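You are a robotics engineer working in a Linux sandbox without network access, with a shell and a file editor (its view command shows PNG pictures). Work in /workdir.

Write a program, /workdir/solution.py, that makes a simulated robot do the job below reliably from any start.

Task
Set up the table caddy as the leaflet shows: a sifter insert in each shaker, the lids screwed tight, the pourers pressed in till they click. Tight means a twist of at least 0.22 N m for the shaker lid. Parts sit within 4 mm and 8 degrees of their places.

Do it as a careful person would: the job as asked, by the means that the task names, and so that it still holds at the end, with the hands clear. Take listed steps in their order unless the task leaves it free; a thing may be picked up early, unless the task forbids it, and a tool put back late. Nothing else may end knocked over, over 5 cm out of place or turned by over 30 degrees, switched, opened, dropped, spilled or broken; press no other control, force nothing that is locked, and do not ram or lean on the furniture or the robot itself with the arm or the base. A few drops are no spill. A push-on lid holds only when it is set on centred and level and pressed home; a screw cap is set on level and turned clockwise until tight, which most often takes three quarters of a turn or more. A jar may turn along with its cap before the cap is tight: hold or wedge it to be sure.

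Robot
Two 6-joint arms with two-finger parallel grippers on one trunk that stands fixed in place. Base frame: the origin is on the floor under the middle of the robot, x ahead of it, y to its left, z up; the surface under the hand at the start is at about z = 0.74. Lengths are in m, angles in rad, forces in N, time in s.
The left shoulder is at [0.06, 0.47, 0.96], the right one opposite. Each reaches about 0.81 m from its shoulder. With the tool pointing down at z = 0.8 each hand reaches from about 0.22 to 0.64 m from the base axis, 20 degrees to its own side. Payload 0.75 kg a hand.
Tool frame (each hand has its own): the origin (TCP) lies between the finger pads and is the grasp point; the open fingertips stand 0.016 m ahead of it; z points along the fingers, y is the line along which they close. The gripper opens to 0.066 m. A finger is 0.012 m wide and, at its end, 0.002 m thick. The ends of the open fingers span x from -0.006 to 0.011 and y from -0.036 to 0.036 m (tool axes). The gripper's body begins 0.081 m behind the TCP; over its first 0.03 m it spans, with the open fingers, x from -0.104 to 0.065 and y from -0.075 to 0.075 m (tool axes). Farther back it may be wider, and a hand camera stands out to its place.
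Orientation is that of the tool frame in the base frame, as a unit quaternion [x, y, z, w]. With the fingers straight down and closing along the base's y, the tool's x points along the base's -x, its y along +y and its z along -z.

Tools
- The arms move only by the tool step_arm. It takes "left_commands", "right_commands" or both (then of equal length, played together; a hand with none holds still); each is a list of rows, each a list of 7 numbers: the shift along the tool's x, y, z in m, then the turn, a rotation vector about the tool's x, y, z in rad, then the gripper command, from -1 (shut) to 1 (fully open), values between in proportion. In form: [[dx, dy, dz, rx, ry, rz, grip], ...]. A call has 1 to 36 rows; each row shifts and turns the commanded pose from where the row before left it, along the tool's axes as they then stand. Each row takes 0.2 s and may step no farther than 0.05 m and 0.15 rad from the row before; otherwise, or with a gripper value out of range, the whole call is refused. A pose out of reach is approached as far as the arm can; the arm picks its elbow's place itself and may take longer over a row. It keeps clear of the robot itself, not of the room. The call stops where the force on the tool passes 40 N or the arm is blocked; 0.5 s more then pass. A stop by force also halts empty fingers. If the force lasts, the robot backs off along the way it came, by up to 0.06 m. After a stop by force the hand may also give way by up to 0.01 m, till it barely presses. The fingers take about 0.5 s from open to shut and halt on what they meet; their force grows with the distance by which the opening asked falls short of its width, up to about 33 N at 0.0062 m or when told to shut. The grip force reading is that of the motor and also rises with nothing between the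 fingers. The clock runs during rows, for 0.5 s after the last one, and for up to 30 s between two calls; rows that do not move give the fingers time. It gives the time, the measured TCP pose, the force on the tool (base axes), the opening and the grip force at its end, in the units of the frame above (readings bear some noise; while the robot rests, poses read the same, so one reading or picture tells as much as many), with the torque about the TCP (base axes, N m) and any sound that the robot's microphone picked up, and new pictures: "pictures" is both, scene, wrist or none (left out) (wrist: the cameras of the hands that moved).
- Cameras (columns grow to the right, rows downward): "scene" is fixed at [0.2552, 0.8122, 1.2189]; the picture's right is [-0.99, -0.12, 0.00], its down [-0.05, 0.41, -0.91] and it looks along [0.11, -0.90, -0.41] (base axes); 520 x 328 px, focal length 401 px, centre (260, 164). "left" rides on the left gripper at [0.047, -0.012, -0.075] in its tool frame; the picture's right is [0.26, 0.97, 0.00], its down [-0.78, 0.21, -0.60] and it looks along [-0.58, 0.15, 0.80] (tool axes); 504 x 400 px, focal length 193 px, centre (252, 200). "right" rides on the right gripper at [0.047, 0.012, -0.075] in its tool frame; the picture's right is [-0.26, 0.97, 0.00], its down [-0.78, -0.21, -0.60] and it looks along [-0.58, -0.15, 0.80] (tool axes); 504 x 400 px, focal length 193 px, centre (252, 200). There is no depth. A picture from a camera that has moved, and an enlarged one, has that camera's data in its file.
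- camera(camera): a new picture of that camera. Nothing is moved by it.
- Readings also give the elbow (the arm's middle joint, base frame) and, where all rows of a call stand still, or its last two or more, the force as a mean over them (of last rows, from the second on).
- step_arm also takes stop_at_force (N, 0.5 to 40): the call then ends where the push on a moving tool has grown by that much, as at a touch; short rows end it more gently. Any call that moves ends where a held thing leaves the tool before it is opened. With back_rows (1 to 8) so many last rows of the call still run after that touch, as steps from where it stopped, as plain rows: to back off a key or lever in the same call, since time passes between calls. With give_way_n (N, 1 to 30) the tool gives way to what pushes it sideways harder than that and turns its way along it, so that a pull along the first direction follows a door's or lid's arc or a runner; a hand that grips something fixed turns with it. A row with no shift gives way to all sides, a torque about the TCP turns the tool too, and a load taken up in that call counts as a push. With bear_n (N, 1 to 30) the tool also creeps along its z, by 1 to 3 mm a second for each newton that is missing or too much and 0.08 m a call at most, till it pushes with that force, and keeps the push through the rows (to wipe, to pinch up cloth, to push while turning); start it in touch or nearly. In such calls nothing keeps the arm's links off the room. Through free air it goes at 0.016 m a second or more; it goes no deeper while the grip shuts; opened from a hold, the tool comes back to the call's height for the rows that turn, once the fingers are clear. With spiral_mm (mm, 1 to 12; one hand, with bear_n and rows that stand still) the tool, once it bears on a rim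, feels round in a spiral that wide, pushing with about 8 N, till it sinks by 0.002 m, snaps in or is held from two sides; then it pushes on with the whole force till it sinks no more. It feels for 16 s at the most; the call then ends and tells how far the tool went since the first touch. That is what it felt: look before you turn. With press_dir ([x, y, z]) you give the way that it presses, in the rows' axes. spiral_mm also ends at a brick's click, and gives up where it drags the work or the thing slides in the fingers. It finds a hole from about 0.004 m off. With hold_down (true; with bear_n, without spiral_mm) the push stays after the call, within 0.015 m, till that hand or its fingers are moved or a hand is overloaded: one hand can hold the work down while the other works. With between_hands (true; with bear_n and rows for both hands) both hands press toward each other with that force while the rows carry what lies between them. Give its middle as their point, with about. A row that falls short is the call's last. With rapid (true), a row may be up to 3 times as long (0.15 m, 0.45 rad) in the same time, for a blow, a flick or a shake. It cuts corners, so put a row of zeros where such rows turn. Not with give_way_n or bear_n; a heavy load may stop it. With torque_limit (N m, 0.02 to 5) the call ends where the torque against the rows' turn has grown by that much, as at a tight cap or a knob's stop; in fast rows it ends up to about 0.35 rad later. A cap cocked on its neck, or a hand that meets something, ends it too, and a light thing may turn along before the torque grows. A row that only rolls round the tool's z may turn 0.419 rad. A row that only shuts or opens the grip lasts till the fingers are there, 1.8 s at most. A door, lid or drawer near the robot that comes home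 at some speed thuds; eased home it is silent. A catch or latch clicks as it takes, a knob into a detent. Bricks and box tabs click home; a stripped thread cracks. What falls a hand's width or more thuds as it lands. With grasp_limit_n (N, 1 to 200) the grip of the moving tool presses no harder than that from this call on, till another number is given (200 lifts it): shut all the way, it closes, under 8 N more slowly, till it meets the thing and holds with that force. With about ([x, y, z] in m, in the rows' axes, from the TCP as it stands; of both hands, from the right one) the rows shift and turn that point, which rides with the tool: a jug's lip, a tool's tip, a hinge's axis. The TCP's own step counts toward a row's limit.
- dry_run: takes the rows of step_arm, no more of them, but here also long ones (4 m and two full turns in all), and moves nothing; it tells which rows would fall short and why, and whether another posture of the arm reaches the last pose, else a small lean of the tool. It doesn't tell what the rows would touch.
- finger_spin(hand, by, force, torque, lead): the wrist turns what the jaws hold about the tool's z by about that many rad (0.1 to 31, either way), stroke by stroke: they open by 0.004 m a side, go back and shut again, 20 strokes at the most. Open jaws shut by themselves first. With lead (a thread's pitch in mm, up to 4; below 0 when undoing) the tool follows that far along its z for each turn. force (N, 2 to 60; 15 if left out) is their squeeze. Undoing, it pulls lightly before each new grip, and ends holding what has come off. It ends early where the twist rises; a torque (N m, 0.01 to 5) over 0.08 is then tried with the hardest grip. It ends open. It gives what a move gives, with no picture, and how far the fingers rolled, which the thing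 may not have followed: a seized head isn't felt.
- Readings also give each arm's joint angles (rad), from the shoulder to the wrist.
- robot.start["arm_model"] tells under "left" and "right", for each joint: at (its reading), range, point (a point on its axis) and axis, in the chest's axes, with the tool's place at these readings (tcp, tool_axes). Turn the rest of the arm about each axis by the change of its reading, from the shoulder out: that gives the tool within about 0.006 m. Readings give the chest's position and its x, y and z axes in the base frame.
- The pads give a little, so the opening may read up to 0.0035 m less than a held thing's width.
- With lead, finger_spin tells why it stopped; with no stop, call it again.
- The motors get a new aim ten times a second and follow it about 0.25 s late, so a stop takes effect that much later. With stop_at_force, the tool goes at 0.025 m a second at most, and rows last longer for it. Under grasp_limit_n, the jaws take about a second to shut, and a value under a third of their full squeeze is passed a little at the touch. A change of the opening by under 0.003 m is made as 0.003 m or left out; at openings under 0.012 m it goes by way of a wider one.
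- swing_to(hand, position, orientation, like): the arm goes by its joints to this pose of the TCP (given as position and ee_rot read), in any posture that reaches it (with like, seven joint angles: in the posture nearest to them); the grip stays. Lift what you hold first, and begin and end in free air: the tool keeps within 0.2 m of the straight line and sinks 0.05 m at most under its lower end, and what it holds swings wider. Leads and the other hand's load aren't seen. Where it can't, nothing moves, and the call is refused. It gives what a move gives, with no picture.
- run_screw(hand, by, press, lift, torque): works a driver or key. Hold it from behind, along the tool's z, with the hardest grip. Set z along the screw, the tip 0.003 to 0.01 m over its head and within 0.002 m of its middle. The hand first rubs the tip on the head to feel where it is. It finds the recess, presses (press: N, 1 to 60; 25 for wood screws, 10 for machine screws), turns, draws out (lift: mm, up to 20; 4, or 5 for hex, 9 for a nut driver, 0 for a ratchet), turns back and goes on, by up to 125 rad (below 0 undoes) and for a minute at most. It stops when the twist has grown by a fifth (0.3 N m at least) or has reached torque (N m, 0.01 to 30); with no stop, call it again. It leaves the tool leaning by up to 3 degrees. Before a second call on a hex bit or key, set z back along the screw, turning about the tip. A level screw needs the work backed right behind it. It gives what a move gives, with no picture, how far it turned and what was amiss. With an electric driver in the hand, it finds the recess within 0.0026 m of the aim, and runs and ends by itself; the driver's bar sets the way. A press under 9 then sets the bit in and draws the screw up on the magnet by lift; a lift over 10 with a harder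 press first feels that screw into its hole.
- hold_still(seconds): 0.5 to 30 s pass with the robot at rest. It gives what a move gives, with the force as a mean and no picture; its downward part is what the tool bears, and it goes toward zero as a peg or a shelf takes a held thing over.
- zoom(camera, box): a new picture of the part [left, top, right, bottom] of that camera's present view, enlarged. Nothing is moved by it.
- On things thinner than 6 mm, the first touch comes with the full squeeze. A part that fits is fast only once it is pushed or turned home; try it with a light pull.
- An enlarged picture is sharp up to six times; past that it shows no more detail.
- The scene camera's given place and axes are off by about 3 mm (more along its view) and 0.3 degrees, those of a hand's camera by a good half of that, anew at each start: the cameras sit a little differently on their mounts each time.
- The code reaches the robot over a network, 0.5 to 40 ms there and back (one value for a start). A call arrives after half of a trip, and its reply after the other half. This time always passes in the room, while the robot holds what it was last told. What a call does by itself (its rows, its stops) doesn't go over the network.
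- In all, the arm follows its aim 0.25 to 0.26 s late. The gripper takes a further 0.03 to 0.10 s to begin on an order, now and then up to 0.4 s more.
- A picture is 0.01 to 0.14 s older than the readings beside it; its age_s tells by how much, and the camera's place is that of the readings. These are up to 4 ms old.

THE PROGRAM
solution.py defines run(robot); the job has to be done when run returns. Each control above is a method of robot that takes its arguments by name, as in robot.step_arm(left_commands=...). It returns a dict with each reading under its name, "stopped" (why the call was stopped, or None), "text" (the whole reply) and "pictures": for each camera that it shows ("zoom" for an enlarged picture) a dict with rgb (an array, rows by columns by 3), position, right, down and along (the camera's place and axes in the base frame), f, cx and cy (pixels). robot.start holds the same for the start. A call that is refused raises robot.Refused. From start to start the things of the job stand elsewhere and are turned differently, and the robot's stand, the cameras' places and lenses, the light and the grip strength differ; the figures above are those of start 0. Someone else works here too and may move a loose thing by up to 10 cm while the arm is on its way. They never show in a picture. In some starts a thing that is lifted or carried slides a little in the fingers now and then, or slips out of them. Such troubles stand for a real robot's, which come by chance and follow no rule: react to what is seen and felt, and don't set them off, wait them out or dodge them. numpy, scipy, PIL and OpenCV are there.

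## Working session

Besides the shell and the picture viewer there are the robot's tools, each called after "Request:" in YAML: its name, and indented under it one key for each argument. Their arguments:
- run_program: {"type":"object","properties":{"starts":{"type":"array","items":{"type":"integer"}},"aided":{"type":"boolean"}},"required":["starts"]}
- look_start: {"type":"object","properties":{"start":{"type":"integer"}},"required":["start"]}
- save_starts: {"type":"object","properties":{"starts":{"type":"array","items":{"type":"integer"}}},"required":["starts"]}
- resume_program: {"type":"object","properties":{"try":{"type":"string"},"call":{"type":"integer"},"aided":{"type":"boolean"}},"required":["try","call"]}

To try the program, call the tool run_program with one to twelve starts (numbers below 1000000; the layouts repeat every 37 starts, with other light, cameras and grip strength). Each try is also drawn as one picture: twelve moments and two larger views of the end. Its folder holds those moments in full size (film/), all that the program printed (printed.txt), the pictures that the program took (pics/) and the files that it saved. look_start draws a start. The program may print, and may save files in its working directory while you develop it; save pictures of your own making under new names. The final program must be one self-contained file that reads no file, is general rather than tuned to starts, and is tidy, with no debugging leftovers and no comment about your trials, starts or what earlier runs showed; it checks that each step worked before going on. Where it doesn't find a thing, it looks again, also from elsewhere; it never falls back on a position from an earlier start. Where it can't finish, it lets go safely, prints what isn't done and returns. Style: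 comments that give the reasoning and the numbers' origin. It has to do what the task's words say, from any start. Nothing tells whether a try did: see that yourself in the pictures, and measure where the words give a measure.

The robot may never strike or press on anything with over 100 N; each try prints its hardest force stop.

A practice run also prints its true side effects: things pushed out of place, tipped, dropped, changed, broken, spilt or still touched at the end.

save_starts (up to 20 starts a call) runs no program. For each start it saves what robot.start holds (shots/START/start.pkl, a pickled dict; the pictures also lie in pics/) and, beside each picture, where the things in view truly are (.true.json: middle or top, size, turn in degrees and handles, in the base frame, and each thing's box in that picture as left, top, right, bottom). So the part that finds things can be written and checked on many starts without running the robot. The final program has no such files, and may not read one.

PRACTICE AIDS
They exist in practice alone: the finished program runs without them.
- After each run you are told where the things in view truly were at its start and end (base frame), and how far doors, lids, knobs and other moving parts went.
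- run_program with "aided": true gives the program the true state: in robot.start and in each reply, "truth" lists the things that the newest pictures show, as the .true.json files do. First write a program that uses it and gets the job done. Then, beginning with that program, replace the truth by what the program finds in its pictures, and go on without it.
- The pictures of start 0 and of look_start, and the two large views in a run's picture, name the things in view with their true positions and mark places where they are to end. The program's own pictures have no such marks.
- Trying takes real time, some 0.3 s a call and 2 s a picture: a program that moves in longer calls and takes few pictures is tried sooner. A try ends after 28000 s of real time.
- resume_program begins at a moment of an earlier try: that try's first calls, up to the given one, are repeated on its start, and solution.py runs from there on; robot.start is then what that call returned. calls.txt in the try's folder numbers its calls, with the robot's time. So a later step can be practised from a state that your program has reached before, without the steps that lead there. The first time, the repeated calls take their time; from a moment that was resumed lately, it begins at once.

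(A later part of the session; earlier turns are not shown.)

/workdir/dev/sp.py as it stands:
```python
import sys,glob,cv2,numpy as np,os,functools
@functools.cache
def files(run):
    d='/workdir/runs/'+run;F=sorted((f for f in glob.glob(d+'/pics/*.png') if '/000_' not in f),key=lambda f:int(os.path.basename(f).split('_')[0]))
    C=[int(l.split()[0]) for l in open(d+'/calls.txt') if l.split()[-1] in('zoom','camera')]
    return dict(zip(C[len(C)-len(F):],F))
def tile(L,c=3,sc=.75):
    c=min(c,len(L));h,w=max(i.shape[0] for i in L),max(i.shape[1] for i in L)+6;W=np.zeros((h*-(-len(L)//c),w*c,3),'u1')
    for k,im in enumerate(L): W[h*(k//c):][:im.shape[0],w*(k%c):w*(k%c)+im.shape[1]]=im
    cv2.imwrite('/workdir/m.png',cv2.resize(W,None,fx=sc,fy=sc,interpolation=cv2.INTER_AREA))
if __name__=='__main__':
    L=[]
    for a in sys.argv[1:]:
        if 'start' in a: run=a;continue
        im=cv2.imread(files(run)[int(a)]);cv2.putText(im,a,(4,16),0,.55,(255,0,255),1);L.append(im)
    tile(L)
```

```bash
cd /workdir; grep -A4 "LEG card" runs/037_start46/log.txt | head -12;  grep -A4 "LEG card" runs/037_start71/log.txt | head -6; ls runs/033_start5/pics runs/032_start5/pics | grep png | tr '\n' ' '; cd dev; python3 - <<'E'
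from sp import *
import re
L=[]
for r in('037_start46','037_start71'):
    c=[int(l.split()[0]) for l in open(f'/workdir/runs/{r}/log.txt') if 'confirm card' in l][0];L.append(cv2.imread(files(r)[c]))
L+=[cv2.imread(f) for f in sorted(glob.glob('/workdir/runs/033_start5/pics/*.png')) if '/000_' not in f][-4:]
tile(L,3,.8)
E
```

```text
785 1174 LEG card right 0.04 0.002 0.075 0.3 [0.451 -0.404 0.806] card [0.537 -0.177 0.762]
785 1174 way 1 [1.0]
788 1178 confirm card 0 [0.0 0.0 0.0 0.0 0.0 0.0]
788 1178 way 1 [1.0]
793 1182 way 1 [1.0]
--
977 1343 LEG card right 0.04 0.002 0.075 0.3 [0.449 -0.403 0.804] card [0.537 -0.177 0.762]
977 1343 way 1 [1.0]
980 1348 confirm card 0 [0.0 0.0 0.0 0.0 0.0 0.0]
980 1348 way 1 [1.0]
985 1352 way 1 [1.0]
--
1010 1348 LEG card right 0.1648 0.002 0.075 0.45 [0.461 -0.350 0.803] card [0.552 -0.115 0.762]
1010 1348 way 1 [1.0]
1013 1353 confirm card 0 [0.0 0.0 0.0 0.0 0.0 0.0]
1013 1353 way 1 [1.0]
1018 1357 way 1 [1.0]
--
146_zoom.png 155_zoom.png 160_zoom.png 161_right.png 162_scene.png 163_right.png 164_right.png 099_zoom.png 110_right.png 111_right.png 116_zoom.png 123_zoom.png 127_zoom.png 128_right.png 138_zoom.png 146_zoom.png 147_right.png 148_right.png 
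```

View /workdir/m.png

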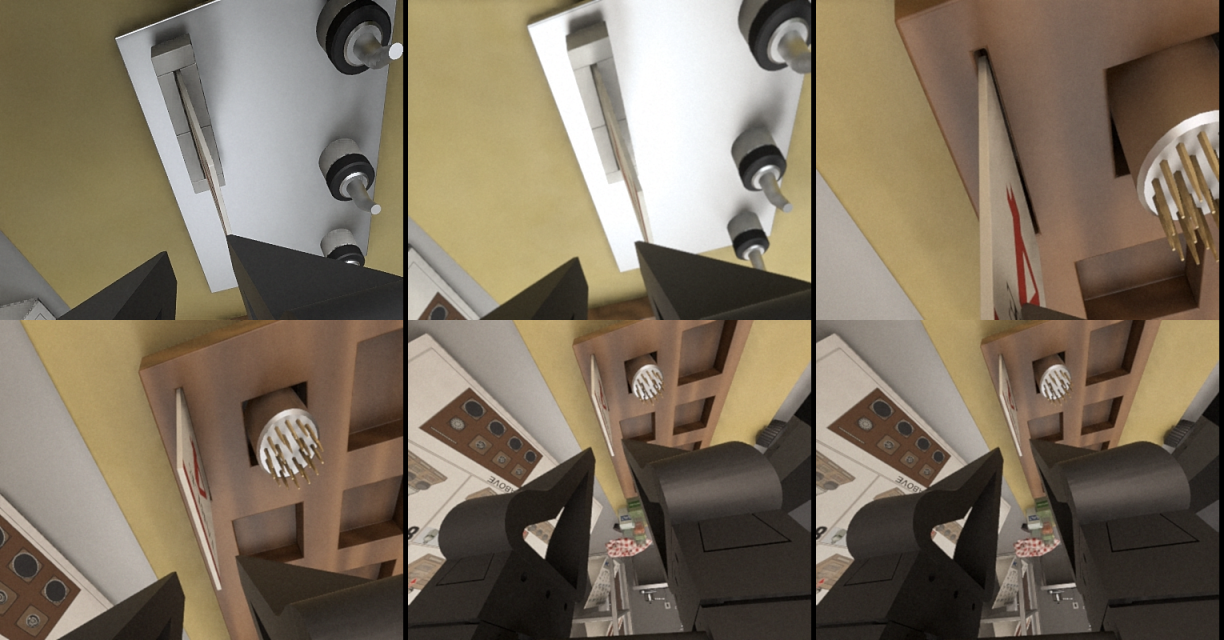

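```bash
cd /workdir; for r in 46 71; do awk '/ twist /{print} /stroke/{last3=last2;last2=last1;last1=$0} /TIGHT/{print last3;print last2;print last1;print}' runs/037_start$r/log.txt | cut -c1-150; done; grep -B1 -A1 "TROUBLE" runs/037_start71/log.txt | grep -i "lid" | cut -c1-140 | head -20
```

```text
510 556 twist left 2.356 -0.9004
534 646  stroke 2.352 11.76 0 0.0441 [0.2 -0.7 -1.8 0.2 -0.0 -0.0] 0.22 None
538 658  stroke 1.082 12.84 1 0.0438 [0.7 1.1 -1.3 -0.3 0.7 -0.0] 0 stopped in row 18 (left hand): the torque grew by the amount asked; the commanded 
542 664  stroke 0.02582 12.87 2 0.0438 [-1.2 1.0 4.5 -1.1 -0.4 0.0] -0.1 stopped in row 3 (left hand): the torque grew by the amount asked; the comman
547 668 TIGHT 12.87 2 0.7179 [3.1 1.9 -2.0 -0.8 -1.3 -0.0]
577 710 twist right 2.356 -0.9004
605 816  stroke 2.343 14.07 0 0.0439 [-1.8 0.7 -2.0 -0.5 -0.4 -0.0] 0.17 None
609 829  stroke 1.054 15.12 1 0.0438 [-1.2 -0.3 -2.0 -0.6 -0.6 -0.0] 0.04 stopped in row 18 (right hand): the torque grew by the amount asked; the com
613 835  stroke 0.03382 15.16 2 0.0442 [-0.6 -2.2 4.4 0.4 -0.5 0.0] -0.11 stopped in row 3 (right hand): the torque grew by the amount asked; the comm
618 839 TIGHT 15.16 2 0.7679 [-1.1 3.1 -2.6 1.9 0.7 -0.0]
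649 880 twist right 2.356 -0.9553
672 965  stroke 2.353 11.77 0 0.0438 [-1.7 0.2 -2.4 0.3 0.1 0.0] 0.04 None
676 977  stroke 1.01 12.78 1 0.0438 [-1.8 -0.2 -1.8 -0.6 -0.2 -0.0] 0 stopped in row 17 (right hand): the torque grew by the amount asked; the command
680 983  stroke 0.01807 12.8 2 0.0444 [-1.0 -0.6 3.1 0.5 -0.3 0.0] -0.09 stopped in row 3 (right hand): the torque grew by the amount asked; the comma
685 986 TIGHT 12.8 2 0.674 [-2.0 1.7 -2.9 0.5 1.4 0.0]
716 1024 twist right 2.356 -0.9553
741 1114  stroke 2.346 11.73 0 0.0439 [-1.0 -0.4 -0.8 0.1 0.5 0.0] 0.16 None
745 1125  stroke 1.11 12.84 1 0.0439 [-1.7 1.9 -1.3 -1.3 0.2 -0.0] -0.02 stopped in row 19 (right hand): the torque grew by the amount asked; the comm
749 1131  stroke 0.01067 12.85 2 0.0443 [-3.6 0.2 2.5 -0.4 -1.3 0.0] 0.06 stopped in row 3 (right hand): the torque grew by the amount asked; the comm
754 1135 TIGHT 12.85 2 0.693 [0.6 1.5 -3.3 1.4 1.8 0.0]
556 578 twist left 2.356 -0.9888
579 659  stroke 2.348 11.75 0 0.0444 [1.6 0.2 1.1 0.1 0.2 0.0] 0.07 None
583 672  stroke 1.009 12.76 1 0.0442 [2.7 -0.9 0.0 -0.8 0.1 0.0] 0.04 stopped in row 17 (left hand): the torque grew by the amount asked; the commande
587 678  stroke 0.138 12.9 2 0.0445 [0.6 0.8 2.5 -0.1 -0.4 -0.0] -0.07 stopped in row 4 (left hand): the torque grew by the amount asked; the commande
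592 682 TIGHT 12.9 2 0.7635 [2.7 0.7 -2.1 1.4 0.8 0.0]
621 715 twist left 2.356 -0.9004
644 796  stroke 2.351 11.75 0 0.0442 [2.5 3.8 -2.0 0.1 -0.2 0.0] 0.17 None
648 809  stroke 0.9566 12.71 1 0.0444 [1.8 3.3 -1.9 -0.2 0.5 -0.0] -0.01 stopped in row 16 (left hand): the torque grew by the amount asked; the comma
652 816  stroke 0.1425 12.85 2 0.0439 [-0.0 1.1 2.1 -1.2 -0.1 -0.0] -0.13 stopped in row 4 (left hand): the torque grew by the amount asked; the comma
657 820 TIGHT 12.85 2 0.8186 [3.5 1.2 -1.2 -0.0 -1.1 0.0]
742 915 twist right 2.356 -0.9553
766 1002  stroke 2.344 11.73 0 0.0439 [0.9 -1.7 1.3 -0.3 0.4 -0.0] 0.11 None
770 1018  stroke 2.079 13.81 1 0.0439 [-12.0 10.9 0.6 0.3 0.8 0.0] -0.07 stopped in row 33 (right hand): the held thing left the tool; the commanded p
774 1031  stroke 1.117 14.93 2 0.0444 [4.6 -6.9 1.2 -0.0 0.5 0.0] -0.09 stopped in row 18 (right hand): the held thing left the tool; the commanded po
779 1035 TIGHT 14.93 2 0.1651 [0.8 -0.0 -1.2 -3.3 -4.0 -0.0]
944 1204 twist right 2.356 -0.9553
967 1292  stroke 2.348 11.75 0 0.0439 [3.5 -0.6 0.1 -0.5 0.5 -0.0] 0.05 None
971 1306  stroke 1.062 12.81 1 0.0439 [1.3 -0.2 -0.2 -0.6 -0.2 -0.0] -0.02 stopped in row 18 (right hand): the torque grew by the amount asked; the co
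975 1313  stroke 0.06719 12.88 2 0.0444 [-0.2 -1.8 1.6 0.6 -0.7 0.0] -0.11 stopped in row 3 (right hand): the torque grew by the amount asked; the com
980 1316 TIGHT 12.88 2 0.7485 [-1.9 2.1 -3.0 1.4 -0.5 0.0]
699 868 TROUBLE Mishap('the lid does not go in')
714 885 confirm lid 0.8913 [1.0 0.1 -0.4 0.0 -0.0 0.0]
714 885 TROUBLE Mishap('the lid needs another grasp')
784 1043 confirm lid 0.8764 [-0.0 -0.9 -0.8 0.0 -0.0 -0.0]
784 1043 TROUBLE Mishap('the lid needs another grasp')
808 1066 confirm lid 0.8868 [0.3 1.1 -1.0 0.0 -0.0 -0.0]
808 1066 TROUBLE Mishap('the lid needs another grasp')
```

```bash
cd /workdir; sed -n '/^657 /,/^742 /p' runs/037_start71/log.txt | grep -v " way " | cut -c1-120 | head -60; grep " held " runs/037_start{46,71}/log.txt | awk '{print $4}' | sort -n | tr '\n' ' '
```

```text
657 820 TIGHT 12.85 2 0.8186 [3.5 1.2 -1.2 -0.0 -1.1 0.0]
657 820 ck cpu 28
657 820 LEG lid left 0.16 0.046 0.012 0.45 [0.386 0.308 0.765] cheese [0.433 -0.053 0.835]
662 828 confirm lid 0.9026 [0.9 1.2 -4.0 0.0 0.0 0.0]
665 831 confirm lid 0.928 [-0.1 0.2 0.1 0.0 0.0 0.0]
667 833 at [0.3 -0.8 -0.3 -0.2 -0.1 0.1]
669 836 grip 0.0442 0.046 [0.4 -0.3 -0.8 -0.1 -0.1 -0.2]
674 844 held 0.6583 [-2.4 -0.7 0.3 0.1 -3.7 -0.0] 0.0442
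675 844 caddy 0.6087 [0.5 0.1 1.6 -0.0 0.5 0.1]
677 846  dip [-0.1 0.5 -1.9 0.2 0.1 0.2]
679 849  up [1.5 -1.9 -0.4]
680 850  in [1.5 -3.7 -0.4] [-12.7, 16.3, 8.6]
683 852 held 0.6781 [-0.2 -0.5 0.2 -0.3 -0.3 0.2] 0.0442
684 852 caddy 0.6091 [0.7 0.6 1.4 -0.3 0.4 -0.1]
686 855  dip [0.4 0.5 -1.6 0.2 0.3 0.2]
688 858  up [1.5 -0.7 -0.1]
689 858  in [0.7 -2.6 -0.5] [-9.2, 13.0, 7.5]
692 861 held 0.6695 [0.2 0.1 -0.0 -0.2 -0.7 0.1] 0.0442
693 861 caddy 0.6078 [0.6 0.3 1.4 -0.3 0.4 -0.0]
695 863  dip [-0.4 0.2 -2.0 0.1 0.3 0.1]
697 866  up [2.0 -2.0 -0.3]
698 867  in [1.1 -3.3 -0.3] [-2.8, 3.9, 7.8]
699 868 TROUBLE Mishap('the lid does not go in')
703 875 held 0.8038 [0.1 1.2 0.3 -0.5 0.2 0.2] 0.0442
705 877 down [-0.0 0.2 -2.0 0.3 0.1 0.1]
711 882 confirm lid 0.8962 [-0.5 -1.2 -3.2 0.0 0.0 -0.0]
711 882 ck cpu 29
711 882 LEG lid left 0.16 0.046 0.012 0.45 [0.427 0.273 0.761] cheese [0.433 -0.053 0.835]
714 885 confirm lid 0.8913 [1.0 0.1 -0.4 0.0 -0.0 0.0]
714 885 TROUBLE Mishap('the lid needs another grasp')
714 885 ck cpu 29
714 885 LEG lid left 0.992 0.046 0.012 -0.6 [0.295 0.391 0.765] cheese [0.433 -0.053 0.835]
717 889 confirm lid 0.8622 [0.4 -0.5 -3.0 0.0 -0.0 0.0]
720 892 confirm lid 0.9221 [-0.5 0.2 -0.9 0.0 0.0 -0.0]
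722 894 at [0.7 -1.7 0.7 -0.1 -0.2 0.3]
724 897 grip 0.0441 0.046 [-0.6 -1.3 -0.2 0.0 0.2 0.4]
729 904 held 0.8065 [0.1 0.0 -0.7 0.0 -1.5 0.0] 0.0441
730 904 caddy 0.6072 [1.2 0.3 1.1 -0.2 0.7 -0.5]
732 907  dip [0.8 -0.0 -1.3 0.2 0.2 0.1]
734 910  up [0.6 1.4 -7.7]
735 910  in [1.2 -2.2 -7.1] [12.0, -12.7, 2.3]
741 915 caddy 0.6315 [0.8 0.4 1.3 -0.3 0.8 0.1]
742 915 SEATED lid cheese 0.8091 [-0.1 -0.9 -3.7 -0.2 -1.8 0.0]
Stopped('stopped step_arm step_arm step_arm 0.1763 0.2036 0.2049 0.2223 0.2785 0.351 0.3844 0.3919 0.4324 0.4345 0.4451 0.4613 0.5092 0.5155 0.5269 0.587 0.6105 0.6107 0.6294 0.6426 0.6505 0.6583 0.6604 0.6693 0.6695 0.6764 0.6768 0.6781 0.6786 0.6854 0.6887 0.6926 0.6938 0.696 0.7104 0.726 0.727 0.7299 0.7334 0.7509 0.7547 0.7562 0.7602 0.7727 0.7778 0.7954 0.8038 0.8044 0.8051 0.8065 0.8108 0.8108 0.8136 0.814 0.8196 0.8303 1.117 2.079 
```

```bash
cd /workdir; for r in 46 71 73; do awk '/ LEG /{k=$4; if(k=="lid"||k=="insert")printf "\n%s %s l%s:",k,$5,$9} (k=="lid"||k=="insert")&&/  (up|in) /{match($0,/\[[^]]*\]/);printf " %s%s",$3,substr($0,RSTART,RLENGTH)} (k=="lid"||k=="insert")&&/SEATED/{match($0,/\[[^]]*\]/);printf " S%s",substr($0,RSTART,RLENGTH)}' runs/037_start$r/log.txt | cut -c1-200; done; cd dev; python3 sp.py 037_start71 674 675 742
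```

```text
insert left l0.3: up[-0.3 0.7 -4.5] in[-0.3 -0.8 -4.2] S[-1.1 2.6 4.3 0.7 -0.9 0.0]
insert left l0.45: up[-0.1 -0.1 -5.5] in[0.2 -1.3 -5.0] S[-1.3 2.8 4.0 0.7 -1.1 -0.0]
insert left l0.6: up[-0.7 0.4 -4.7] in[0.4 -0.5 -4.5] S[-2.0 2.7 2.7 0.0 -2.0 0.0]
insert left l1.05: up[-1.2 -2.4 2.3] in[0.8 -2.7 2.7] up[-0.0 -0.7 -1.7] in[1.0 -1.5 -0.8] up[0.2 -0.1 -1.7] in[1.6 -1.3 -1.7]
insert left l1.05: up[-0.2 0.4 -4.0] in[0.5 -0.8 -4.1] S[-1.7 1.7 0.7 -0.8 -2.1 -0.0]
lid left l0.3: up[1.2 -1.0 -6.1] in[0.8 -2.7 -6.6] S[-0.0 -1.4 -3.2 2.5 -0.1 0.0]
lid left l0.45: up[1.4 0.5 -5.8] in[0.6 -0.9 -5.9] S[2.6 -1.0 -1.3 -5.5 2.6 0.0]
lid right l-0: up[0.2 -1.2 -6.7] in[1.1 1.1 -9.0] S[-0.9 0.0 -3.1 0.8 -0.6 0.0]
lid left l0.9: up[0.1 0.4 -5.0] in[0.5 -0.9 -5.4] S[0.7 0.0 1.7 -9.7 -3.1 0.0]

insert left l0.3: up[-0.0 0.3 -6.0] in[0.7 -0.6 -6.7] S[-0.0 2.5 2.9 -1.5 -0.1 0.0]
insert left l0.3: up[-0.7 0.5 -6.1] in[0.6 -1.5 -6.8] S[-0.5 1.5 2.5 -1.1 -0.4 0.0]
insert left l0.45:
insert left l0.45: up[-0.1 0.9 -6.0] in[0.4 -0.9 -6.1] S[-0.8 2.5 2.5 -1.1 -1.2 -0.0]
insert left l-0.75:
insert left l0.75: up[2.5 -2.0 6.1] in[3.0 -2.9 7.1] up[1.5 -1.9 5.4] in[2.5 -4.0 6.7] up[2.5 -3.1 5.3] in[3.9 -4.5 6.8]
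insert left l0.6: up[0.1 -0.3 -5.2] in[0.4 -0.9 -4.9] S[-1.1 1.2 1.8 -0.9 -0.6 -0.0]
lid left l0.3: up[1.1 0.2 -4.8] in[0.6 -1.8 -8.0] S[-0.0 -2.2 -3.4 2.5 -0.0 -0.0]
lid left l0.3: up[-0.7 -3.2 -1.8] in[1.6 -1.8 -7.8] S[-0.6 -2.6 -4.4 -0.7 -0.9 -0.0]
lid left l0.45: up[1.5 -1.9 -0.4] in[1.5 -3.7 -0.4] up[1.5 -0.7 -0.1] in[0.7 -2.6 -0.5] up[2.0 -2.0 -0.3] in[1.1 -3.3 -0.3]
lid left l0.45:
lid left l-0.6: up[0.6 1.4 -7.7] in[1.2 -2.2 -7.1] S[-0.1 -0.9 -3.7 -0.2 -1.8 0.0]
lid left l0.3:
lid left l0.15:
lid left l0.3:
lid left l0.15:
lid left l0.3:
lid left l0.15:
lid left l0.3:
lid left l0.15:
lid right l-0: up[0.8 -0.6 -6.4] in[1.1 1.1 -6.6] S[-0.2 -0.1 -2.1 -1.3 1.0 -0.0]

insert left l0.3: up[-0.2 1.2 -4.8] in[-0.0 -0.5 -5.0] S[0.4 2.2 3.3 0.4 -1.3 -0.0]
insert left l0.3: up[-0.3 1.0 -5.6] in[-0.1 -0.6 -5.7] S[-0.2 2.4 3.4 0.2 -1.6 -0.0]
insert left l0.75: up[-0.427 -0.594 0.285] in[0.4 -2.8 0.2] up[-0.6 -2.1 -1.1] in[0.1 -2.5 -1.3] up[-0.169 -0.996 -0.594] in[-0.1 -2.9 -1.2]
insert left l0.45: up[0.1 0.4 -1.4] in[-0.1 0.1 -1.1] up[-0.4 0.7 -3.9] in[0.3 -1.0 -3.6] S[-1.0 2.3 1.8 0.4 -1.8 0.0]
insert left l0.9: up[3.4 -2.0 4.4] in[1.5 -3.6 2.5] up[3.3 -1.8 4.6] in[1.2 -3.5 4.0] up[1.7 -2.4 6.8] in[1.6 -3.5 6.8]
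```

View /workdir/m.png

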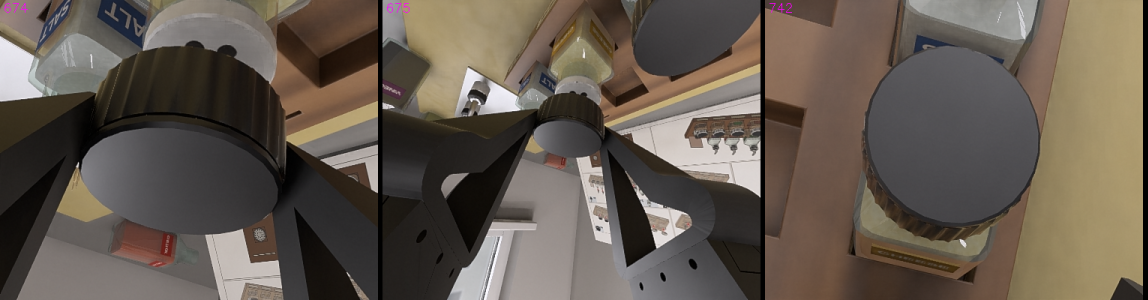

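```bash
cd /workdir; cut -c1-170 runs/033_start5/printed.txt | head -24; grep -h "SEATED" runs/037_start{46,71,73}/log.txt | grep -v "lid\|insert" | cut -d' ' -f4- | cut -c1-90
```

```text
at [ 0.3163 -0.3054  0.8043] err [1.7 2.6 2.8] [ 0.3 -0.2  0.6] F [2.2, 0.6, 6.7] T [-0.34, 0.3, -0.03] g 0.0658 0.0
grip [ 0.3159 -0.3064  0.8029]  F [2.3, 0.6, 8.9] T [-0.23, 0.35, -0.04] g 0.0286 24.3
0.0286
[-0.9  0.2 -0.7] [ 0.4 -0.9 -0. ] [-0.1 -1.6 -6.3] [  0.2  -1.2 -19.2] 5.3
in [ 0.4897 -0.2286  0.8117]  F [-0.8, -0.9, 5.3] T [-0.2, 0.31, 0.0] g 0.0286 24.2
(array([ 0.494, -0.225,  0.793]), -114.0, 0) (array([ 0.475, -0.12 ,  0.768]), -90.0, 0)
at [ 0.4504 -0.4563  0.8449] err [ 0.7 -0.5  0.5] [ 0.1 -0.2 -0.1] F [1.1, -0.7, 4.3] T [0.01, 0.27, 0.13] g 0.0305 0.1
grip [ 0.4504 -0.4564  0.8441]  F [3.7, -0.6, 4.9] T [0.07, 0.24, 0.13] g 0.0011 24.1
(array([ 0.539, -0.224,  0.84 ]), -90.0, 0) 0.0011
touch [-0.4  3.5  6. ] 9.7
-0.0015 [0.5 4.1 5.9] 6.1
0 [-0.3  3.5  0.7] 1.3
0.0015 [-0.4  3.5 -0.7] 0.4
0.003 [ 0.8  3.8 -0.7] 1.1
end [-1.3  0.9 -2.4] -4.0
up [-1.6 -0.8 -8.1] -0.3
down [ -0.2  -0.4 -19.3] 4.9
(array([ 0.539, -0.225,  0.812]), -90.0, 0) (array([ 0.475, -0.12 ,  0.768]), -90.0, 0)
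chilli flakes chilli flakes 0.7354 [-1.0 -0.2 -0.2 0.9 -0.5 0.6]
oregano oregano 0.6276 [-0.0 -0.5 0.2 0.8 -0.7 1.5]
cheese cheese 0.83 [-0.0 -2.5 -1.0 0.5 1.2 -1.1]
salt salt 0.7625 [1.3 -0.3 4.9 3.9 1.1 -0.3]
toothpicks toothpicks 0.5574 [0.9 -0.6 -1.0 -1.6 -2.2 -0.0]
vinegar vinegar 0.6985 [-0.2 -0.3 2.2 -1.0 1.1 -0.3]
olive oil olive oil 0.5727 [2.1 1.8 -1.0 -0.3 -0.7 -1.2]
chilli oil chilli oil 0.6402 [0.9 0.9 -1.0 2.9 -0.4 6.3]
chilli flakes chilli flakes 0.6287 [0.7 0.4 0.9 -2.6 -1.4 1.9]
oregano oregano 0.5911 [0.1 -0.9 -0.8 0.4 -0.0 0.4]
salt salt 0.6666 [-0.4 3.0 -0.9 -0.2 -0.2 0.5]
cheese cheese 0.7106 [0.4 -2.9 -0.9 1.0 0.1 1.6]
toothpicks toothpicks 0.5206 [-0.8 -0.6 4.4 -0.1 -1.3 -0.0]
vinegar vinegar 0.7297 [0.8 0.1 2.2 -1.9 1.5 -2.0]
olive oil olive oil 0.5412 [-0.7 -0.8 1.9 0.4 0.6 -2.6]
chilli oil chilli oil 0.7671 [0.9 -0.9 -0.3 -1.1 0.0 -0.8]
chilli flakes chilli flakes 0.7684 [0.1 0.1 -0.0 2.8 -2.8 -0.1]
oregano oregano 0.3283 [-0.9 0.8 3.6 0.9 -2.4 -0.4]
cheese cheese 0.7265 [-0.6 -0.8 -0.7 0.5 0.1 0.1]
salt salt 0.2007 [-0.0 -2.5 0.3 -0.8 -0.3 2.8]
vinegar vinegar 0.7315 [2.0 0.3 -0.5 -0.3 -0.0 0.0]
chilli oil chilli oil 0.7731 [2.8 -0.4 -1.5 -0.1 0.7 0.2]
olive oil olive oil 0.6145 [-1.2 0.0 -0.4 -0.2 -0.0 -0.0]
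```

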